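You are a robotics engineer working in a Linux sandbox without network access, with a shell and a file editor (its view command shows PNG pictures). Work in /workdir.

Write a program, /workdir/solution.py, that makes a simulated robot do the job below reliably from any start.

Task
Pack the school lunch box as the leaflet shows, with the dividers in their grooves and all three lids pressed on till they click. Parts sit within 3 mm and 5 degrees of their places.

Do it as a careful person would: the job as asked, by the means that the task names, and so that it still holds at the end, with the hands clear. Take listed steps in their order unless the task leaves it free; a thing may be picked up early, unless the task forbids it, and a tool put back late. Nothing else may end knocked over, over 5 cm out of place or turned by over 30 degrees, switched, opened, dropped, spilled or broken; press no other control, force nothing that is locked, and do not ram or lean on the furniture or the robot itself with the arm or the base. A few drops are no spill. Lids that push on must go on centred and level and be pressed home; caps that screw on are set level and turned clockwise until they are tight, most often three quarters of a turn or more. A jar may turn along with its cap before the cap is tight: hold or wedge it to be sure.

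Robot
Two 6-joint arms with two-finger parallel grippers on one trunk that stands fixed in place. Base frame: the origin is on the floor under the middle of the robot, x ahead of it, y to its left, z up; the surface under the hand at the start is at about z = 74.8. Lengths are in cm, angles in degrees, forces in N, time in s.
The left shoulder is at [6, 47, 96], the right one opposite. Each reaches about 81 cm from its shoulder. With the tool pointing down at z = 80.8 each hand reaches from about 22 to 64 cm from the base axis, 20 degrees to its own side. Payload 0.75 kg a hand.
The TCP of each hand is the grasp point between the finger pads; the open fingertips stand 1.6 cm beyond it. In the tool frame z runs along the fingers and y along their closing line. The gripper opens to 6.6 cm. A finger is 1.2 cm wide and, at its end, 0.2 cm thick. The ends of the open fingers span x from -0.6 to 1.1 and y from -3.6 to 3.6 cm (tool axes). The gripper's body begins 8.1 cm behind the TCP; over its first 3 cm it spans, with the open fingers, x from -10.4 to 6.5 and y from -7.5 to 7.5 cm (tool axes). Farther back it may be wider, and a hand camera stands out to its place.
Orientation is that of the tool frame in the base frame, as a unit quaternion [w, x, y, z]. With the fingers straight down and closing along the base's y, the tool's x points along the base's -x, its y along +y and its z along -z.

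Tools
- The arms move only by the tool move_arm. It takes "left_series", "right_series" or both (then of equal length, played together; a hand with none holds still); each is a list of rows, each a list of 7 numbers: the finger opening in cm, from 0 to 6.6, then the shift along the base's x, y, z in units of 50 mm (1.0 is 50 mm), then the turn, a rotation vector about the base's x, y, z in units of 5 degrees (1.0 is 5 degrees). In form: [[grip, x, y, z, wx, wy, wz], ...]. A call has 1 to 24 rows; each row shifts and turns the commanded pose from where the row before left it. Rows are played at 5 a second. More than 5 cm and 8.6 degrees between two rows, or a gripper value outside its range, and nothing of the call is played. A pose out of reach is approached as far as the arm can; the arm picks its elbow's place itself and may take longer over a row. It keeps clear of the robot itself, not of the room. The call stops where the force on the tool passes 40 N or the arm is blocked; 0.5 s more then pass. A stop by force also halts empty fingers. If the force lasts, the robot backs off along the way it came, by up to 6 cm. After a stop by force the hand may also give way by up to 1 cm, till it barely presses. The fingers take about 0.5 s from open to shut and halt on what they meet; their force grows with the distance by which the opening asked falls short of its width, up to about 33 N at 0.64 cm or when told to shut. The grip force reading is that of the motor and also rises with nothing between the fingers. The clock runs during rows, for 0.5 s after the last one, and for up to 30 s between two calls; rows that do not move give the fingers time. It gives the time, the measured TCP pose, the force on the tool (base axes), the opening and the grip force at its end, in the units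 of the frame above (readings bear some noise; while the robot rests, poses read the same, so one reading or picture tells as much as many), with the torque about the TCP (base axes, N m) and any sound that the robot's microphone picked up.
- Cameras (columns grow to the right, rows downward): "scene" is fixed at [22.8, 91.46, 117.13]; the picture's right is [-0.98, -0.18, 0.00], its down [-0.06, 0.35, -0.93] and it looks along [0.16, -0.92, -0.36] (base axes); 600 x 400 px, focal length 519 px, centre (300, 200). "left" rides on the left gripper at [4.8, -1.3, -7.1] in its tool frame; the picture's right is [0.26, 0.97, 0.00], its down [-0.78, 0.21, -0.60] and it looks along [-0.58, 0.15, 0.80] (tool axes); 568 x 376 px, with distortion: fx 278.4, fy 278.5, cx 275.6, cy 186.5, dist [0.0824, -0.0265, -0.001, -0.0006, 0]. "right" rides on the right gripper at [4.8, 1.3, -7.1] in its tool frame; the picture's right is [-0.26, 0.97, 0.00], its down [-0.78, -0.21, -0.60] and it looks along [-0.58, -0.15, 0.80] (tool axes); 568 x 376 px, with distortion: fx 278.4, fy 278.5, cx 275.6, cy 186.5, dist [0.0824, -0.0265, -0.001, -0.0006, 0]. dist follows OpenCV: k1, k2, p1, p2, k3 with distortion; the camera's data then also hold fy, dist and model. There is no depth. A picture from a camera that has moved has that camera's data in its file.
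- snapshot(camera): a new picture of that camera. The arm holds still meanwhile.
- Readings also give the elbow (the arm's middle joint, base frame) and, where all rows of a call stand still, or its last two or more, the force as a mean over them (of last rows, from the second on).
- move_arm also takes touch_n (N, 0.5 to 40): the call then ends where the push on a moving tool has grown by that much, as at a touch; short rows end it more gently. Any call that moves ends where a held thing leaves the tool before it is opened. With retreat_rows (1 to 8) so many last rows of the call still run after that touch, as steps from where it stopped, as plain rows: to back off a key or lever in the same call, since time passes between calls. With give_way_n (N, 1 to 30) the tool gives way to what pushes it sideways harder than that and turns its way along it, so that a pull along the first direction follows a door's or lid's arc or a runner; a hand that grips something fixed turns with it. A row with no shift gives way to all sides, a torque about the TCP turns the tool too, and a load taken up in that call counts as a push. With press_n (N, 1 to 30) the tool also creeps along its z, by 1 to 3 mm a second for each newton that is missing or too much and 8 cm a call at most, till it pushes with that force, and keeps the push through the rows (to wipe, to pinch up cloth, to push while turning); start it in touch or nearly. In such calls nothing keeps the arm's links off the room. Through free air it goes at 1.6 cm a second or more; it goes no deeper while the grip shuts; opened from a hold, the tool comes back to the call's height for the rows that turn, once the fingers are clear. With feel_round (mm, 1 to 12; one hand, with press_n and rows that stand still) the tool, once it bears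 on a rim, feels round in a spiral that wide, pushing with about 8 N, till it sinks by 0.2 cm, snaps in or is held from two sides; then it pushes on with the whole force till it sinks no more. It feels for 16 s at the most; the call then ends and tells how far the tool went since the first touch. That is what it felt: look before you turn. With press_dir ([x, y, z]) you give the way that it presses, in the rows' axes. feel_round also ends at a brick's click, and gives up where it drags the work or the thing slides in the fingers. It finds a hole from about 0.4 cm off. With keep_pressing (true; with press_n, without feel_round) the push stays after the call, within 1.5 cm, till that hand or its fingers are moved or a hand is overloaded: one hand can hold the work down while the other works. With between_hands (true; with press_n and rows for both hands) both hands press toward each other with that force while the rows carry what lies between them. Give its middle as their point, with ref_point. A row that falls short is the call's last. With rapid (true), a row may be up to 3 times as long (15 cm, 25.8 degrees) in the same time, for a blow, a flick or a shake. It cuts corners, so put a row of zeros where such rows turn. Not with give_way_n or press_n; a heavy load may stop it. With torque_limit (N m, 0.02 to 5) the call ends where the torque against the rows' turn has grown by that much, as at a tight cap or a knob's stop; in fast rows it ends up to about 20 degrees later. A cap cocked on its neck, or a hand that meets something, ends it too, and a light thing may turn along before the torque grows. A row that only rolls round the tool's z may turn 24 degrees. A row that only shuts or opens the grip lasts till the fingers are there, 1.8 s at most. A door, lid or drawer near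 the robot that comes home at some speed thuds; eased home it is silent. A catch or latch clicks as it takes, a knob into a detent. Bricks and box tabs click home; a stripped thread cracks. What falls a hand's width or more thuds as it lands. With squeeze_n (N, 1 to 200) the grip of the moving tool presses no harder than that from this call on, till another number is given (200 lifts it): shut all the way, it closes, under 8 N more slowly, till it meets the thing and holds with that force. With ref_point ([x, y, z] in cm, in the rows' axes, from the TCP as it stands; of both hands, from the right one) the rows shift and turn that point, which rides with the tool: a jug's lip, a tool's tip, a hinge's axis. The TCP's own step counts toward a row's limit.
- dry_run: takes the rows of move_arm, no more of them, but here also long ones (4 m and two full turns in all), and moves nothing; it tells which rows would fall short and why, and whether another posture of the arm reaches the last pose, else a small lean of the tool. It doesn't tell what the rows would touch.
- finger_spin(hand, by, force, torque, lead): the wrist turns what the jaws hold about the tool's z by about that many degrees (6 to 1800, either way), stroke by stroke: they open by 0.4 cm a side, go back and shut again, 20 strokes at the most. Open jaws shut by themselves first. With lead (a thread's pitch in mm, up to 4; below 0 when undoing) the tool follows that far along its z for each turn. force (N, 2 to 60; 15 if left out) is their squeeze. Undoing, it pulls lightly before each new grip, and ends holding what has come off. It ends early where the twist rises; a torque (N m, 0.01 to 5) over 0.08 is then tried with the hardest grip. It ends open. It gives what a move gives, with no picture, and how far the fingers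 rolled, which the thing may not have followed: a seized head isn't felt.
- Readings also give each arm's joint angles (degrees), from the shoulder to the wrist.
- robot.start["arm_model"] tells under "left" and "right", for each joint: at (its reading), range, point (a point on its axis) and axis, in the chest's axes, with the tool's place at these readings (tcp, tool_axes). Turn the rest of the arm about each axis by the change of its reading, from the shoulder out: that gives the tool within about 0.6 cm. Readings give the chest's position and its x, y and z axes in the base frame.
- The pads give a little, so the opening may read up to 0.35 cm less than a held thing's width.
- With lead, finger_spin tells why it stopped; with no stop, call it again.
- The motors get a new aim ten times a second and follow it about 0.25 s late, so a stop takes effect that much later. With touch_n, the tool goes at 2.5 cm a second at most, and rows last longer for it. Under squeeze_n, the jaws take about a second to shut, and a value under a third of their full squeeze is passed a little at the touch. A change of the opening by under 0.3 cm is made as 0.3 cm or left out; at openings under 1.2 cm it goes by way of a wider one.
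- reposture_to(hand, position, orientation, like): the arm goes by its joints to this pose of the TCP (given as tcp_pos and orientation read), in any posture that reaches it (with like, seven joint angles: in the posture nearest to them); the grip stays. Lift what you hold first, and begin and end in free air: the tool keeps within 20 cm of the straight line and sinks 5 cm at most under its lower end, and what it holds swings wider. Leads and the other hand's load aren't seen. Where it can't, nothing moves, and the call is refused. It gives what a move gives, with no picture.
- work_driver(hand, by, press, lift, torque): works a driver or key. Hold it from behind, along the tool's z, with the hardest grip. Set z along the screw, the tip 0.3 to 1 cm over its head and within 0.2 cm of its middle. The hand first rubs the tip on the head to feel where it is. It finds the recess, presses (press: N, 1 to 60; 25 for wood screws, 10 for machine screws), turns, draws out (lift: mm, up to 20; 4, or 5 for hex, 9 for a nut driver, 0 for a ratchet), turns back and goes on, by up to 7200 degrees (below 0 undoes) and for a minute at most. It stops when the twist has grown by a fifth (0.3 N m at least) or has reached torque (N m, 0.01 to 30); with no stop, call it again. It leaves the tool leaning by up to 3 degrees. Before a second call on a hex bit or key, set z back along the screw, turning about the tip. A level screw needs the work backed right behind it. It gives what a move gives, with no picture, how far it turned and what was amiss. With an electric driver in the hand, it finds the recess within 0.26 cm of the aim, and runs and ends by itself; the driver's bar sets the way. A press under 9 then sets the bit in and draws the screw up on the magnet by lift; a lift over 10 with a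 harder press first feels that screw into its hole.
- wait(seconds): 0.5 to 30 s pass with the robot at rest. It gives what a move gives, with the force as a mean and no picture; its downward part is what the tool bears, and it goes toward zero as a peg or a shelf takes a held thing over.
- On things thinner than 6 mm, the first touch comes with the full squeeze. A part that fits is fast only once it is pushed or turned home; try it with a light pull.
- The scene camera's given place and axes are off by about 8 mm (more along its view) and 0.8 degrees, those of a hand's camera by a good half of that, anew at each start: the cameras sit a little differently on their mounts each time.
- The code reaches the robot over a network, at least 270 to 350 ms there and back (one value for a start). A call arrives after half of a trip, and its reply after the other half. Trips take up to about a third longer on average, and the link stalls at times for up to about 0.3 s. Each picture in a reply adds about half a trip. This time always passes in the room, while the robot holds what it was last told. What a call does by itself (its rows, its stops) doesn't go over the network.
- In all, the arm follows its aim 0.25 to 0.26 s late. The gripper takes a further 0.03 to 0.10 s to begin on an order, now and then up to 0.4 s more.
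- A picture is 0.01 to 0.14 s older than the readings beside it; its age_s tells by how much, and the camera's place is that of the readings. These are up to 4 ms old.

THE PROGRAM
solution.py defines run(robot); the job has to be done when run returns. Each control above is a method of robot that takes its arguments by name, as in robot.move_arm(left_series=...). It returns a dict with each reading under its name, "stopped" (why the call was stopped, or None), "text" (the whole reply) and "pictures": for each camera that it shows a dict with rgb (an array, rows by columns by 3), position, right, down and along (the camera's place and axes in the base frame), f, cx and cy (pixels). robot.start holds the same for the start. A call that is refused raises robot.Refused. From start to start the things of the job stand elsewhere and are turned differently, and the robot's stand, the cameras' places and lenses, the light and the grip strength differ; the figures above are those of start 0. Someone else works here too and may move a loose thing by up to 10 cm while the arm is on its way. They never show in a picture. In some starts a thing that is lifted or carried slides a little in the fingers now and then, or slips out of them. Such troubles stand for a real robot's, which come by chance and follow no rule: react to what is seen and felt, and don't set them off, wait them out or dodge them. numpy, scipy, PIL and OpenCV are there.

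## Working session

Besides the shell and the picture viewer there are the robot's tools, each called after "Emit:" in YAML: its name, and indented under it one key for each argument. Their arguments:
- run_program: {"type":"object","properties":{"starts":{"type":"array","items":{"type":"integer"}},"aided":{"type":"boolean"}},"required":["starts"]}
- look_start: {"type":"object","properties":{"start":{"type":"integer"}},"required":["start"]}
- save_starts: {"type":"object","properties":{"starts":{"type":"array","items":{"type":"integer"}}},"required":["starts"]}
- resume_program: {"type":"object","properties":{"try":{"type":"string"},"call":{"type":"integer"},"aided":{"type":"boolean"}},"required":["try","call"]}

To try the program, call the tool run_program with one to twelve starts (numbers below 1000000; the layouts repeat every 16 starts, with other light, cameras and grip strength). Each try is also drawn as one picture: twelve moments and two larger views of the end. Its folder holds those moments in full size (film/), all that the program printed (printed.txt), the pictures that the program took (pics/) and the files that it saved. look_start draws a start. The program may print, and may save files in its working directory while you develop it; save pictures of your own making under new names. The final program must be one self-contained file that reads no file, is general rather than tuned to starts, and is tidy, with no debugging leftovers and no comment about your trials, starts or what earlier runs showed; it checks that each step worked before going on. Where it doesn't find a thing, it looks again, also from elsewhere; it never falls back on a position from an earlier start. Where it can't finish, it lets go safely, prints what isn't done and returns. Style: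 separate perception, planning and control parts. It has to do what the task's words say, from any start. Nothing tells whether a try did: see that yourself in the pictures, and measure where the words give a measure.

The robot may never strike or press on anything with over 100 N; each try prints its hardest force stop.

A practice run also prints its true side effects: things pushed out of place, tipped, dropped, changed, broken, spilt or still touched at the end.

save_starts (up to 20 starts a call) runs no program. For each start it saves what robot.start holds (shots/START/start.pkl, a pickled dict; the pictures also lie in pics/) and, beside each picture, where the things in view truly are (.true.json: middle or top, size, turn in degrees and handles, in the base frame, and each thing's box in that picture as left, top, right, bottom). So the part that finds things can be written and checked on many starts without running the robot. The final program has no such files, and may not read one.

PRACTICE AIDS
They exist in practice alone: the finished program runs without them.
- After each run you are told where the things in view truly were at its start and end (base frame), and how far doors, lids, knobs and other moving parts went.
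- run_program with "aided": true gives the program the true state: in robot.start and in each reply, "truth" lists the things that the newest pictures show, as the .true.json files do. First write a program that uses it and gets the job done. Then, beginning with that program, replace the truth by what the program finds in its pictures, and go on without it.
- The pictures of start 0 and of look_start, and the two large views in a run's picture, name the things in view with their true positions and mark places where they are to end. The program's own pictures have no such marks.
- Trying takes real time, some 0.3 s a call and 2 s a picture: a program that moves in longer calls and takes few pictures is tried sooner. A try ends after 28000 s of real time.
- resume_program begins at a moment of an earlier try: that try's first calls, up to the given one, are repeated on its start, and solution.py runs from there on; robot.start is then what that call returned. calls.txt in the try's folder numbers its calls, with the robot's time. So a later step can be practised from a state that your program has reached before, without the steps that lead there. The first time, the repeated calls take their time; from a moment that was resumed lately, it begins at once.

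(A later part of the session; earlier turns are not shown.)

View /workdir/view/m_scene0.png

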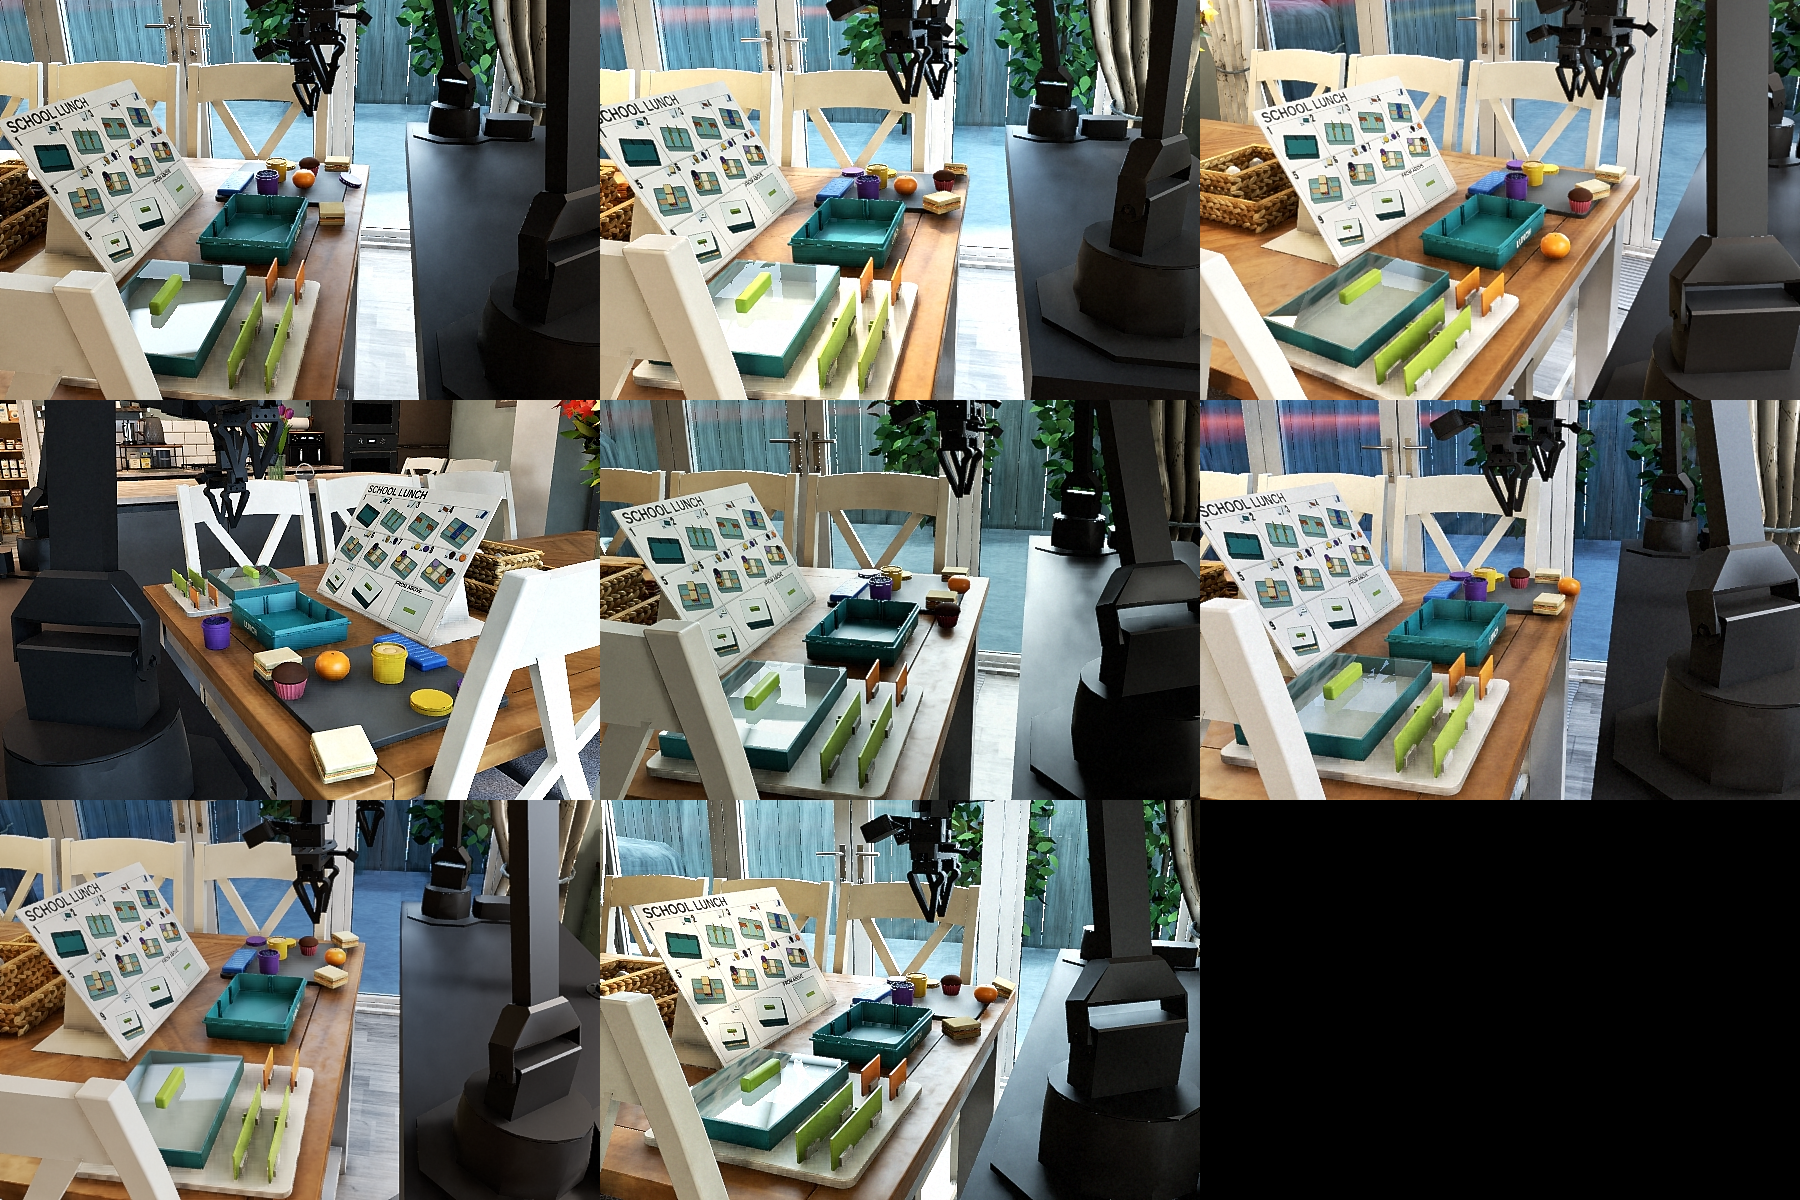

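View /workdir/view/m_scene1.png

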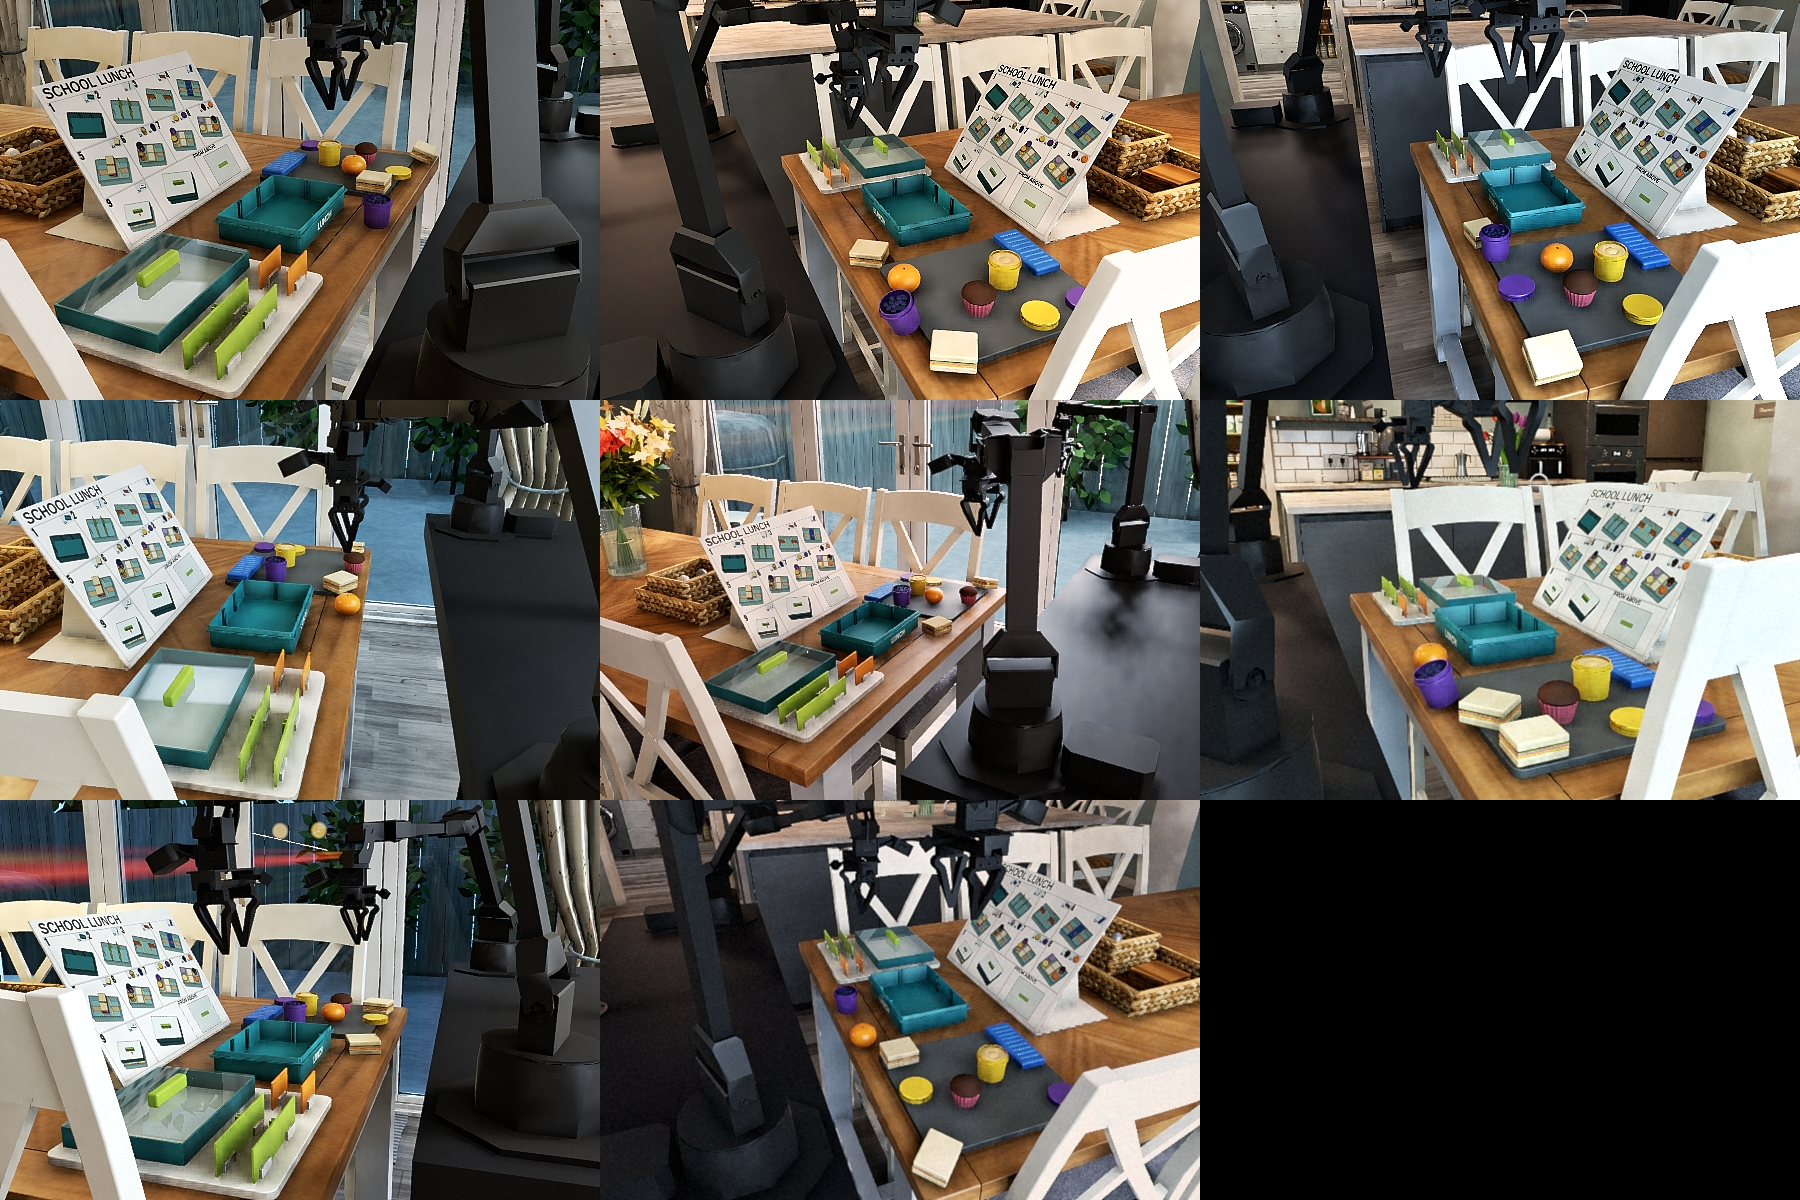

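```bash
cd /workdir; python3 -c "
import json,pickle
for s in range(16):
    th={}
    for c in ['scene','right','left']:
        for t in json.load(open(f'shots/{s}/pics/000_{c}.true.json'))['things']:
            k=(t['name'],tuple(t['centre']))
            if k not in th: th[k]=t
    ab={'chocolate muffin':'muf','freezer block':'frz','grey snack board':'BRD','long divider':'L','short divider':'S','lunch box lid':'LID','purple pot lid':'pl','purple snack pot':'pp','sandwich quarter':'sw','satsuma':'sat','teal lunch box':'BOX','yellow pot lid':'yl','yellow snack pot':'yp','white draining board':'TRAY'}
    print(s,' '.join('%s(%.0f,%.0f,%.1f,%d%s)'%(ab.get(k[0],k[0]),*k[1],th[k]['yaw'],(',T%d'%th[k]['tilt']) if th[k]['tilt'] else '') for k in sorted(th)))
"
```

```text
0 muf(42,-30,78.3,-90) frz(58,-20,76.8,0) BRD(46,-26,75.4,-90) L(35,39,78.0,0) L(39,39,78.0,0) LID(51,34,78.5,-90) pl(31,-27,76.4,133,T21) pp(49,-16,78.5,-90) sw(33,-6,76.2,9) sw(35,-37,77.4,-90) sat(42,-22,78.0,-90) S(34,25,78.0,0) S(39,25,78.0,0) BOX(46,4,77.1,-90) yl(49,-36,76.6,-90) yp(49,-26,78.5,-90)
1 muf(32,-17,78.3,-159) frz(56,-11,76.8,0) BRD(45,-16,75.4,-90) L(35,49,78.0,0) L(39,49,78.0,0) LID(51,44,78.5,-90) pl(57,-26,76.6,-90) pp(48,-7,78.5,-90) sw(30,-31,77.1,174,T17) sw(32,-3,77.4,-43) sat(41,-12,78.0,-90) S(34,35,78.0,0) S(39,35,78.0,0) BOX(46,14,77.1,-90) yl(48,-26,76.6,-90) yp(48,-16,78.5,-90)
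2 muf(39,-15,78.3,20) frz(62,-20,76.8,0) BRD(51,-26,75.4,-90) L(39,41,78.0,-2) L(44,40,78.0,-2) LID(56,35,78.5,-92) pl(62,-36,76.6,-90) pp(54,-16,78.5,-90) sw(38,-37,77.4,-94) sw(39,-24,77.4,-31) sat(37,5,76.8,58) S(39,26,78.0,-2) S(43,26,78.0,-2) BOX(51,4,77.1,-90) yl(54,-36,76.6,-90) yp(54,-26,78.5,-90)
3 muf(34,-24,78.3,-140) frz(58,-20,76.8,0) L(34,39,78.0,-2) L(38,39,78.0,-2) LID(51,34,78.5,-92) pl(58,-36,76.6,-90) pp(31,2,77.3,-95) sw(31,-41,76.9,-99,T18) sw(35,-16,77.4,-90) sat(42,-22,78.0,-90) S(34,25,78.0,-2) S(38,25,78.0,-2) BOX(46,4,77.1,-90) TRAY(46,34,76.0,-92) yl(49,-36,76.6,-90) yp(49,-26,78.5,-90)
4 muf(33,-8,77.1,171) frz(58,-20,76.8,0) BRD(46,-26,75.4,-90) L(34,40,78.0,1) L(38,41,78.0,1) LID(51,36,78.5,-89) pl(58,-36,76.6,-90) pp(49,-16,78.5,-90) sw(35,-37,77.4,-90) sw(35,-16,77.4,-90) sat(33,-26,78.0,17) S(34,26,78.0,1) S(38,26,78.0,1) BOX(46,4,77.1,-90) yl(49,-36,76.6,-90) yp(49,-26,78.5,-90)
5 muf(41,-32,78.3,-87) frz(56,-21,76.8,3) BRD(45,-27,75.4,-87) L(35,39,78.0,0) L(39,39,78.0,0) LID(51,34,78.5,-90) pl(57,-36,76.6,-87) pp(48,-17,78.5,-87) sw(31,-15,77.4,-8) sw(35,-38,77.4,-87) sat(29,-30,77.0,156,T22) S(34,25,78.0,0) S(39,25,78.0,0) BOX(46,4,77.1,-90) yl(48,-37,76.6,-87) yp(48,-27,78.5,-87)
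6 muf(42,-30,78.3,-90) frz(58,-20,76.8,0) L(34,41,78.0,3) L(38,41,78.0,3) LID(51,37,78.5,-87) pl(58,-36,76.6,-90) pp(49,-16,78.5,-90) sw(33,-40,77.4,34) sw(33,-13,77.4,52) sat(34,-24,78.0,-122) S(34,27,78.0,3) S(38,27,78.0,3) BOX(46,4,77.1,-90) TRAY(46,37,76.0,-87) yl(49,-36,76.6,-90) yp(49,-26,78.5,-90)
7 muf(41,-31,78.3,-91) frz(57,-21,76.8,-1) BRD(46,-27,75.4,-91) L(35,39,78.0,0) L(39,39,78.0,0) LID(51,34,78.5,-90) pl(57,-37,76.6,-91) pp(48,-17,78.5,-91) sw(29,-38,77.0,179,T20) sw(32,-6,76.2,-47) sat(32,-27,78.0,-85) S(34,25,78.0,0) S(39,25,78.0,0) BOX(46,4,77.1,-90) yl(48,-37,76.6,-91) yp(48,-27,78.5,-91)
8 muf(42,-30,78.3,-90) frz(58,-20,76.8,0) BRD(46,-26,75.4,-90) L(35,39,78.0,0) L(39,39,78.0,0) LID(51,34,78.5,-90) pl(58,-36,76.6,-90) pp(30,-2,77.3,75) sw(30,-40,77.0,4,T19) sw(35,-16,77.4,-90) sat(42,-22,78.0,-90) S(34,25,78.0,0) S(39,25,78.0,0) BOX(46,4,77.1,-90) yl(32,-25,76.6,17) yp(49,-26,78.5,-90)
9 muf(42,-40,78.3,-90) frz(58,-30,76.8,0) L(34,31,78.0,-1) L(39,31,78.0,-1) LID(51,26,78.5,-91) pl(58,-46,76.6,-90) pp(29,-39,77.9,74,T19) sw(32,-18,76.2,-126) sw(33,-48,77.4,-120) sat(33,-31,78.0,-174) S(34,17,78.0,-1) S(38,17,78.0,-1) BOX(46,-6,77.1,-90) TRAY(46,26,76.0,-91) yl(49,-46,76.6,-90) yp(49,-36,78.5,-90)
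10 muf(47,-40,78.3,-90) frz(62,-30,76.8,0) BRD(51,-36,75.4,-90) L(40,29,78.0,0) L(44,29,78.0,0) LID(56,24,78.5,-90) pl(38,-36,76.6,169) pp(38,-25,78.5,78) sw(37,-51,77.0,90,T20) sw(38,-17,76.2,-172) sat(47,-32,78.0,-90) S(39,15,78.0,0) S(44,15,78.0,0) BOX(51,-6,77.1,-90) yl(54,-46,76.6,-90) yp(54,-36,78.5,-90)
11 muf(36,-30,78.3,-130) frz(62,-25,76.8,-3) BRD(50,-31,75.4,-93) L(40,34,78.0,0) L(44,34,78.0,0) LID(56,29,78.5,-90) pl(61,-41,76.6,-93) pp(54,-21,78.5,-93) sw(37,-45,77.0,177,T17) sw(38,-19,77.4,-38) sat(36,-9,76.8,-63) S(39,20,78.0,0) S(44,20,78.0,0) BOX(51,-1,77.1,-90) yl(53,-41,76.6,-93) yp(53,-31,78.5,-93)
12 muf(43,-21,78.3,106) frz(68,-15,76.8,0) L(45,44,78.0,0) L(49,44,78.0,0) LID(61,39,78.5,-90) pl(68,-31,76.6,-90) pp(59,-11,78.5,-90) sw(43,-2,76.2,-20) sw(44,-36,77.1,61,T14) sat(52,-17,78.0,-90) S(44,30,78.0,0) S(49,30,78.0,0) BOX(56,9,77.1,-90) yl(59,-31,76.6,-90) yp(59,-21,78.5,-90)
13 muf(42,-26,78.3,-90) frz(58,-15,76.8,0) BRD(46,-21,75.4,-90) L(35,44,78.0,0) L(39,44,78.0,0) LID(51,39,78.5,-90) pl(58,-31,76.6,-90) pp(29,-14,77.8,-14,T20) sw(34,-22,77.4,-139) sw(35,-32,77.4,-90) sat(32,-0,76.8,165) S(34,30,78.0,0) S(39,30,78.0,0) BOX(46,9,77.1,-90) yl(49,-31,76.6,-90) yp(49,-21,78.5,-90)
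14 muf(42,-20,78.3,-90) frz(58,-10,76.8,0) BRD(46,-16,75.4,-90) L(35,49,78.0,0) L(39,49,78.0,0) LID(51,44,78.5,-90) pl(58,-26,76.6,-90) pp(49,-6,78.5,-90) sw(32,4,76.2,111) sw(33,-24,77.4,79) sat(42,-12,78.0,-90) S(34,35,78.0,0) S(39,35,78.0,0) BOX(46,14,77.1,-90) yl(32,-14,76.6,111) yp(49,-16,78.5,-90)
15 muf(41,-40,78.3,-91) frz(57,-31,76.8,-1) BRD(46,-36,75.4,-91) L(35,29,78.0,0) L(39,29,78.0,0) LID(51,24,78.5,-90) pl(57,-46,76.6,-91) pp(30,-2,77.3,-99) sw(31,-51,77.2,134,T14) sw(35,-26,77.4,-91) sat(30,-17,76.8,-120) S(34,15,78.0,0) S(39,15,78.0,0) BOX(46,-6,77.1,-90) yl(34,-36,76.6,-179) yp(48,-36,78.5,-91)
```

```bash
cd /workdir; mkdir -p dev; cat > dev/base0.py <<'EOF'
import numpy as np, pickle, os, time
from scipy.spatial.transform import Rotation as Rot
import cv2

DOWN = np.array([[-1.,0,0],[0,1,0],[0,0,-1]])
def q2R(q): return Rot.from_quat([q[1],q[2],q[3],q[0]]).as_matrix()
def Rz(a): return Rot.from_euler('z',a,degrees=True).as_matrix()
def Ry(a): return Rot.from_euler('y',a,degrees=True).as_matrix()
def Rx(a): return Rot.from_euler('x',a,degrees=True).as_matrix()
LOG=[]
def log(tag,r,**kw):
    LOG.append(dict(tag=tag,r=r,**kw))
def dump():
    pickle.dump(LOG,open('log.pkl','wb'))
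class Arm:
    def __init__(s,robot,side):
        s.robot,s.side=robot,side
        r=robot.start; s.r=r
        s.p=np.array(r[side+'_tcp_pos'],float); s.R=q2R(r[side+'_orientation']); s.g=min(6.6,r[side+'_gripper_width'])
    def meas(s): return np.array(s.r[s.side+'_tcp_pos']), q2R(s.r[s.side+'_orientation'])
    def goto(s,p=None,R=None,g=None,step=3.0,astep=8,hold=0,**kw):
        p=s.p if p is None else np.array(p,float); R=s.R if R is None else R
        if g is not None: s.g=g
        d=p-s.p; w=Rot.from_matrix(R@s.R.T).as_rotvec(degrees=True)
        n=int(max(1,np.ceil(np.linalg.norm(d)/step),np.ceil(np.linalg.norm(w)/astep)))
        rows=[[s.g,*(d/n/5),*(w/n/5)]]*n+[[s.g,0,0,0,0,0,0]]*hold
        for i in range(0,len(rows),24):
            s.r=s.robot.move_arm(**{s.side+'_series':[list(map(float,x)) for x in rows[i:i+24]]},**kw)
        s.p,s.R=p,R
        mp,mR=s.meas()
        print(s.side,'t',s.r['t'],'cmd',np.round(p,2),'err',np.round(mp-p,2),np.round(Rot.from_matrix(mR@R.T).as_rotvec(degrees=True),2),'F',s.r[s.side+'_ft_force'],'g',s.r[s.side+'_gripper_width'],s.r['stopped'],list(s.r.get('pictures',{})))
        log('move',{k:v for k,v in s.r.items() if k!='pictures'},side=s.side,p=p,R=R)
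        return s.r
    def snap(s,cam=None,tag='snap'):
        r=s.robot.snapshot(camera=cam or s.side); log(tag,r,side=s.side,last={k:v for k,v in s.r.items() if k!='pictures'}); return r
EOF
cat dev/base0.py > solution.py; cat >> solution.py <<'EOF'
def run(robot):
    print(os.getcwd(), [a for a in dir(robot) if not a.startswith('_')])
    print(robot.start.get('truth'))
    L=Arm(robot,'left'); Rr=Arm(robot,'right')
    Rr.goto([35,-30,105],DOWN)
    print(Rr.r['text']); print(Rr.r.keys())
    L.goto([45,5,105],Ry(-20)@DOWN)
    r=L.snap(); print(r['text']); print(r.keys())
    L.goto([52,5,102],Ry(-20)@DOWN); L.snap()
    L.goto([56,12,104],Ry(-20)@DOWN); L.snap()
    L.goto([56,-4,104],Ry(-20)@DOWN); L.snap()
    L.goto([56,-4,96],Ry(-20)@DOWN); L.snap()
    L.goto([56,12,96],Ry(-20)@DOWN); L.snap()
    L.snap('scene')
    dump()
EOF
```

```text
(no output)
```

Emit:
run_program:
  starts: [0]
  aided: true

```text
start 0: the program ran to its end; ended at 15 s after 14 calls; force stops 0; side effects: none; picture: runs/003_start0/film.png
truly, at the start (base frame, cm): teal lunch box middle [46.2, 3.8, 77.1], turned -90.0 degrees; long divider middle [34.7, 38.8, 78.0], turned 0.0 degrees; short divider middle [34.4, 24.6, 78.0], turned 0.0 degrees; long divider middle [39.0, 38.8, 78.0], turned 0.0 degrees; short divider middle [38.7, 24.6, 78.0], turned 0.0 degrees; freezer block middle [57.5, -20.4, 76.8], turned 0.0 degrees; sandwich quarter middle [33.2, -6.5, 76.2], turned 9.0 degrees; sandwich quarter middle [35.2, -36.7, 77.4], turned -90.0 degrees; purple snack pot middle [49.0, -16.4, 78.5], turned -90.0 degrees; yellow snack pot middle [49.0, -26.2, 78.5], turned -90.0 degrees; satsuma middle [41.6, -21.9, 78.0], turned -90.0 degrees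; chocolate muffin middle [41.6, -30.5, 78.3], turned -90.0 degrees; purple pot lid middle [31.0, -27.2, 76.4], turned 133.0 degrees; yellow pot lid middle [49.0, -36.0, 76.6], turned -90.0 degrees; lunch box lid middle [51.4, 33.8, 78.5], turned -90.0 degrees; grey snack board middle [46.2, -26.2, 75.4], turned -90.0 degrees
truly, at the end (base frame, cm): teal lunch box middle [46.2, 3.8, 77.1], turned -90.0 degrees; long divider middle [34.7, 38.8, 78.0], turned 0.0 degrees; short divider middle [34.4, 24.6, 78.0], turned 0.0 degrees; long divider middle [39.0, 38.8, 78.0], turned 0.0 degrees; short divider middle [38.7, 24.6, 78.0], turned 0.0 degrees; freezer block middle [57.5, -20.4, 76.8], turned 0.0 degrees; sandwich quarter middle [33.2, -6.5, 76.2], turned 9.0 degrees; sandwich quarter middle [35.2, -36.7, 77.4], turned -90.0 degrees; purple snack pot middle [49.0, -16.4, 78.5], turned -90.0 degrees; yellow snack pot middle [49.0, -26.2, 78.5], turned -90.0 degrees; satsuma middle [41.6, -21.9, 78.0], turned -90.0 degrees; chocolate muffin middle [41.6, -30.5, 78.3], turned -90.0 degrees; purple pot lid middle [31.0, -27.2, 76.4], turned 133.0 degrees; yellow pot lid middle [49.0, -36.0, 76.6], turned -90.0 degrees; lunch box lid middle [51.4, 33.8, 78.5], turned -90.0 degrees; white draining board middle [46.2, 33.8, 76.0], turned -90.0 degrees
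21, 'foot_top_z': [74.4, 78.3]}, {'name': 'yellow pot lid', 'centre': [49.0, -36.0, 76.6], 'size': [5.7, 5.7, 1.2], 'yaw': -90.0, 'tilt': 0, 'foot_top_z': [76.0, 77.1]}, {'name': 'lunch box lid', 'centre': [51.4, 33.8, 78.5], 'size': [22.3, 16.3, 5.0], 'yaw': -90.0, 'tilt': 0, 'foot_top_z': [76.0, 81.0]}, {'name': 'grey snack board', 'centre': [46.2, -26.2, 75.4], 'size': [27.0, 29.0, 1.2], 'yaw': -90.0, 'tilt': 0, 'foot_top_z': [74.8, 76.0]}]
right t 1.9 cmd [ 35. -30. 105.] err [ 0.31  0.33 -0.22] [-0.23  0.34  0.  ] F [13.1, 8.5, 4.3] g 6.61 None []
t: 1.9
left_tcp_pos: [32.07, 15.08, 106.53]
left_orientation: [-0.003, 0.001, 1.0, 0.004]
left_ft_force: [-2.8, 4.4, -2.6]
left_torque: [-0.16, -0.19, 0.01]
left_gripper_width: 6.61
left_finger_force: 0.1
left_joint angles: [50.8, 10.9, 0.0, 75.0, 0.0, 94.8, 50.6]
left_elbow: [13.3, 38.08, 124.31]
right_tcp_pos: [35.31, -29.67, 104.78]
right_orientation: [-0.003, 0.0, 1.0, -0.002]
right_ft_force: [13.1, 8.5, 4.3]
right_torque: [-0.01, -0.21, -0.04]
right_gripper_width: 6.61
right_finger_force: 0.0
right_joint angles: [30.6, -3.2, 0.0, 96.2, 0.0, 87.5, 30.5]
right_elbow: [9.71, -44.79, 126.29]
right joints allow a turn about the tool's z of: [140.0, -200.0]
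chest position: [0.01, -0.01, 96.01]
chest axes: [[1.0, 0.0, 0.0], [0.0, 1.0, 0.0], [0.0, 0.0, 1.0]]
dict_keys(['stopped', 'text', 't', 'left_tcp_pos', 'left_orientation', 'left_ft_force', 'left_torque', 'left_gripper_width', 'left_finger_force', 'left_joint angles', 'left_elbow', 'right_tcp_pos', 'right_orientation', 'right_ft_force', 'right_torque', 'right_gripper_width', 'right_finger_force', 'right_joint angles', 'right_elbow', "right joints allow a turn about the tool's z of", 'chest position', 'chest axes', 'truth', 'pictures'])
left t 4.0 cmd [ 45.   5. 105.] err [-0.21  0.27  0.07] [-0.41  0.3  -0.31] F [-17.3, 23.7, -12.9] g 6.61 None []
taken
dict_keys(['stopped', 'text', 'taken', 'truth', 'pictures'])
left t 5.8 cmd [ 52.   5. 102.] err [-4.1   0.08  1.63] [-0.39 -0.04 -0.42] F [-6.7, 7.1, -1.3] g 6.61 None []
left t 7.7 cmd [ 56.  12. 104.] err [-3.98 -0.2  -0.53] [ 1.06  1.7  -0.05] F [26.2, -23.8, 10.8] g 6.61 None []
left t 9.3 cmd [ 56.  -4. 104.] err [-4.12 14.34  1.17] [-0.13  0.66  0.09] F [-8.3, 8.1, -4.1] g 6.61 None []
left t 11.5 cmd [56. -4. 96.] err [-4.3  14.46 -1.06] [ 1.43  2.17 -0.21] F [21.1, -17.6, 2.6] g 6.61 None []
left t 14.0 cmd [56. 12. 96.] err [-4.13 14.09  0.13] [ 0.27  1.58 -0.19] F [18.0, -9.4, 1.8] g 6.61 None []
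```

```bash
cd /workdir; ls -R runs/003_start0; cat runs/003_start0/calls.txt | cut -c1-250; head -c 400 runs/003_start0/printed.txt
```

```text
runs/003_start0:
calls.txt
film
film.png
log.pkl
pics
printed.txt
solution.py

runs/003_start0/film:
00_0s.png
01_0s.png
02_6s.png
03_6s.png
04_6s.png
05_11s.png
06_11s.png
07_15s.png
08_15s.png
09_15s.png
10_15s.png
11_15s.png

runs/003_start0/pics:
000_left.json
000_left.png
000_right.json
000_right.png
000_scene.json
000_scene.png
003_left.json
003_left.png
006_left.json
006_left.png
008_left.json
008_left.png
010_left.json
010_left.png
013_left.json
013_left.png
015_left.json
015_left.png
016_scene.json
016_scene.png
1 1.9 s move_arm
2 4.0 s move_arm
3 4.4 s snapshot
4 5.8 s move_arm
5 6.1 s snapshot
6 7.7 s move_arm
7 8.1 s snapshot
8 9.3 s move_arm
9 9.7 s snapshot
10 11.5 s move_arm
11 11.8 s snapshot
12 14.0 s move_arm
13 14.3 s snapshot
14 14.8 s snapshot
/workdir/runs/003_start0 ['Refused', 'start']
[{'name': 'teal lunch box', 'centre': [46.2, 3.8, 77.1], 'size': [22.4, 16.4, 4.6], 'yaw': -90.0, 'tilt': 0, 'foot_top_z': [74.8, 79.4]}, {'name': 'long divider', 'centre': [34.7, 38.8, 78.0], 'size': [0.8, 14.9, 4.1], 'yaw': 0.0, 'tilt': 0, 'foot_top_z': [76.0, 80.1]}, {'name': 'short divider', 'centre': [34.4, 24.6, 78.0], 'size': [0.3, 6.6, 4.1], 'y
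```

View /workdir/runs/003_start0/film.png

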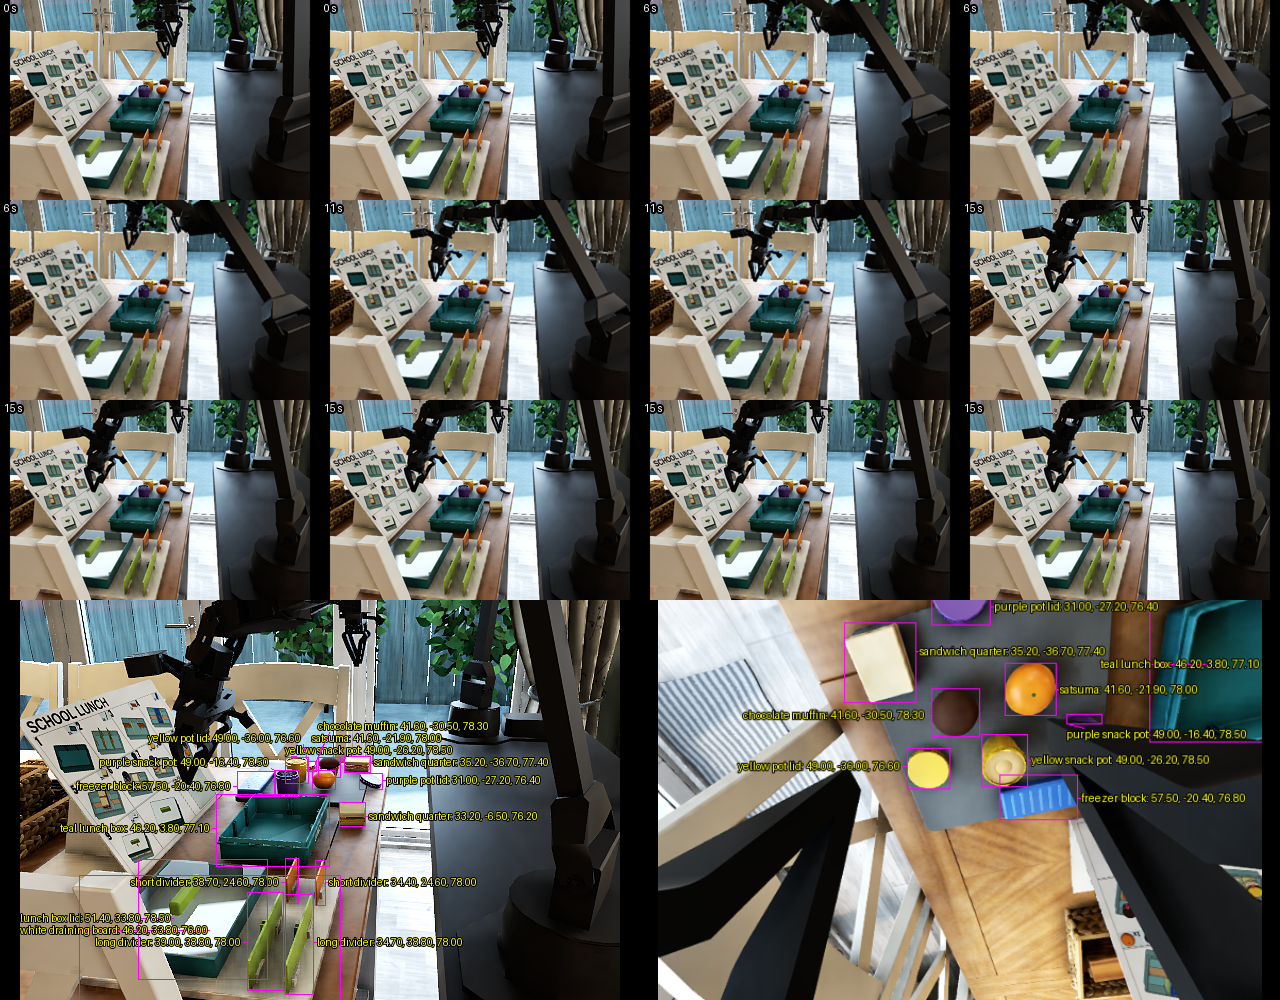

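```bash
cd /workdir; python3 -c "
from PIL import Image
import numpy as np
ims=[np.array(Image.open(f'runs/003_start0/pics/{n}_left.png').convert('RGB').rotate(180)) for n in ['003','006','008','010','013','015']]
M=np.vstack([np.hstack(ims[i*3:i*3+3]) for i in range(2)])
Image.fromarray(M).save('view/a.png')
"
```

```text
(no output)
```

View /workdir/view/a.png

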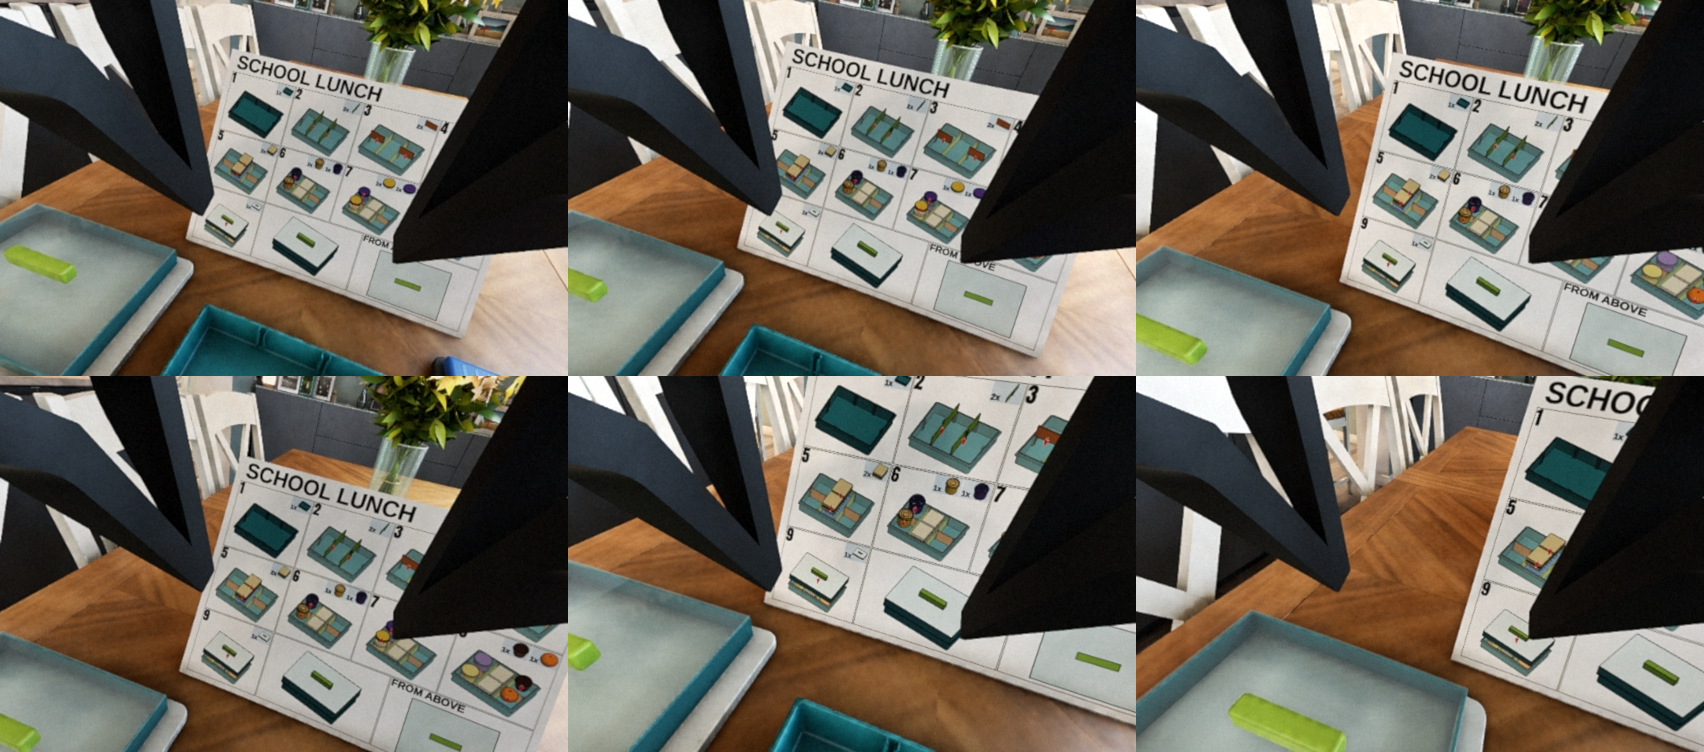

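```bash
cd /workdir; cat > dev/cam.py <<'EOF'
import numpy as np, cv2, pickle, json
def proj(c,P):
    P=np.asarray(P,float); d=P-np.asarray(c['position'])
    x=d@np.asarray(c['right']); y=d@np.asarray(c['down']); z=d@np.asarray(c['along'])
    x=x/z;y=y/z
    if 'dist' in c:
        k1,k2,p1,p2,k3=c['dist']; r2=x*x+y*y; f=1+k1*r2+k2*r2*r2+k3*r2**3
        x,y=x*f+2*p1*x*y+p2*(r2+2*x*x), y*f+p1*(r2+2*y*y)+2*p2*x*y
    return np.stack([c['cx']+c['f']*x,c['cy']+c.get('fy',c['f'])*y],-1)
def rays(c,uv):
    uv=np.asarray(uv,float).reshape(-1,1,2)
    K=np.array([[c['f'],0,c['cx']],[0,c.get('fy',c['f']),c['cy']],[0,0,1]])
    n=cv2.undistortPoints(uv,K,np.array(c.get('dist',[0,0,0,0,0]),float)).reshape(-1,2)
    d=n[:,:1]*np.asarray(c['right'])+n[:,1:]*np.asarray(c['down'])+np.asarray(c['along'])
    return d/np.linalg.norm(d,axis=1,keepdims=True)
def onplane(c,uv,z):
    d=rays(c,uv); o=np.asarray(c['position']); return o+d*((z-o[2])/d[:,2])[:,None]
def truth(s):
    th={}
    for c in ['scene','right','left']:
        for t in json.load(open(f'/workdir/shots/{s}/pics/000_{c}.true.json'))['things']:
            th[(t['name'],tuple(t['centre']))]=t
    return list(th.values())
def start(s): return pickle.load(open(f'/workdir/shots/{s}/start.pkl','rb'))
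def warp(c,o,u,v,w,h):
    U,V=np.meshgrid(np.arange(w)/w,np.arange(h)/h)
    P=np.asarray(o)+U[...,None]*np.asarray(u)+V[...,None]*np.asarray(v)
    m=proj(c,P).astype(np.float32)
    return cv2.remap(c['rgb'],m[...,0],m[...,1],cv2.INTER_CUBIC)
EOF
python3 -c "
import sys; sys.path.insert(0,'dev')
from cam import *
from PIL import Image
L=pickle.load(open('runs/003_start0/log.pkl','rb'))
sn=[l['r'] for l in L if l['tag']=='snap']
c=sn[0]['pictures']['left']
f=lambda x,y:(567-x,375-y)
print(onplane(c,[f(187,240),f(464,336)],74.8))
s=start(0)['pictures']['scene']
def tri(a,ua,b,ub):
    A=np.zeros((3,3));B=np.zeros(3)
    for c,u in((a,ua),(b,ub)):
        d=rays(c,[u])[0];M=np.eye(3)-np.outer(d,d);A+=M;B+=M@c['position']
    return np.linalg.solve(A,B)
print(tri(c,f(236,51),s,(0,121)), tri(c,f(187,240),s,(108,270)))
print(onplane(s,[(108,270),(204,191)],74.8))
print(sn[0]['truth'][:1], sn[0]['taken'])
"
```

```text
[[ 67.72339142  26.10100377  74.8       ]
 [ 64.08029067 -16.32832844  74.8       ]]
[ 81.62408897  22.79582929 101.11647728] [65.90732733 24.76959725 76.91693397]
[[ 68.1379671   21.28629709  74.8       ]
 [ 65.63791978 -18.38188805  74.8       ]]
[{'name': 'teal lunch box', 'centre': [46.2, 3.8, 77.1], 'size': [22.4, 16.4, 4.6], 'yaw': -90.0, 'tilt': 0, 'foot_top_z': [74.8, 79.4]}] 
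```

```bash
cd /workdir; python3 -c "
import sys; sys.path.insert(0,'dev')
from cam import *
from PIL import Image
ims=[]
for s in range(16):
    b=[t for t in truth(s) if t['name']=='teal lunch box'][0]['centre']
    c=start(s)['pictures']['scene']
    o=np.array([b[0]+36.5,b[1]+22,103]); 
    ims.append(warp(c,o,[0,-46,0],[-17,0,-29],480,340))
M=np.vstack([np.hstack(ims[i*4:i*4+4]) for i in range(4)])
Image.fromarray(M).save('view/a.png')
"
```

```text
(no output)
```

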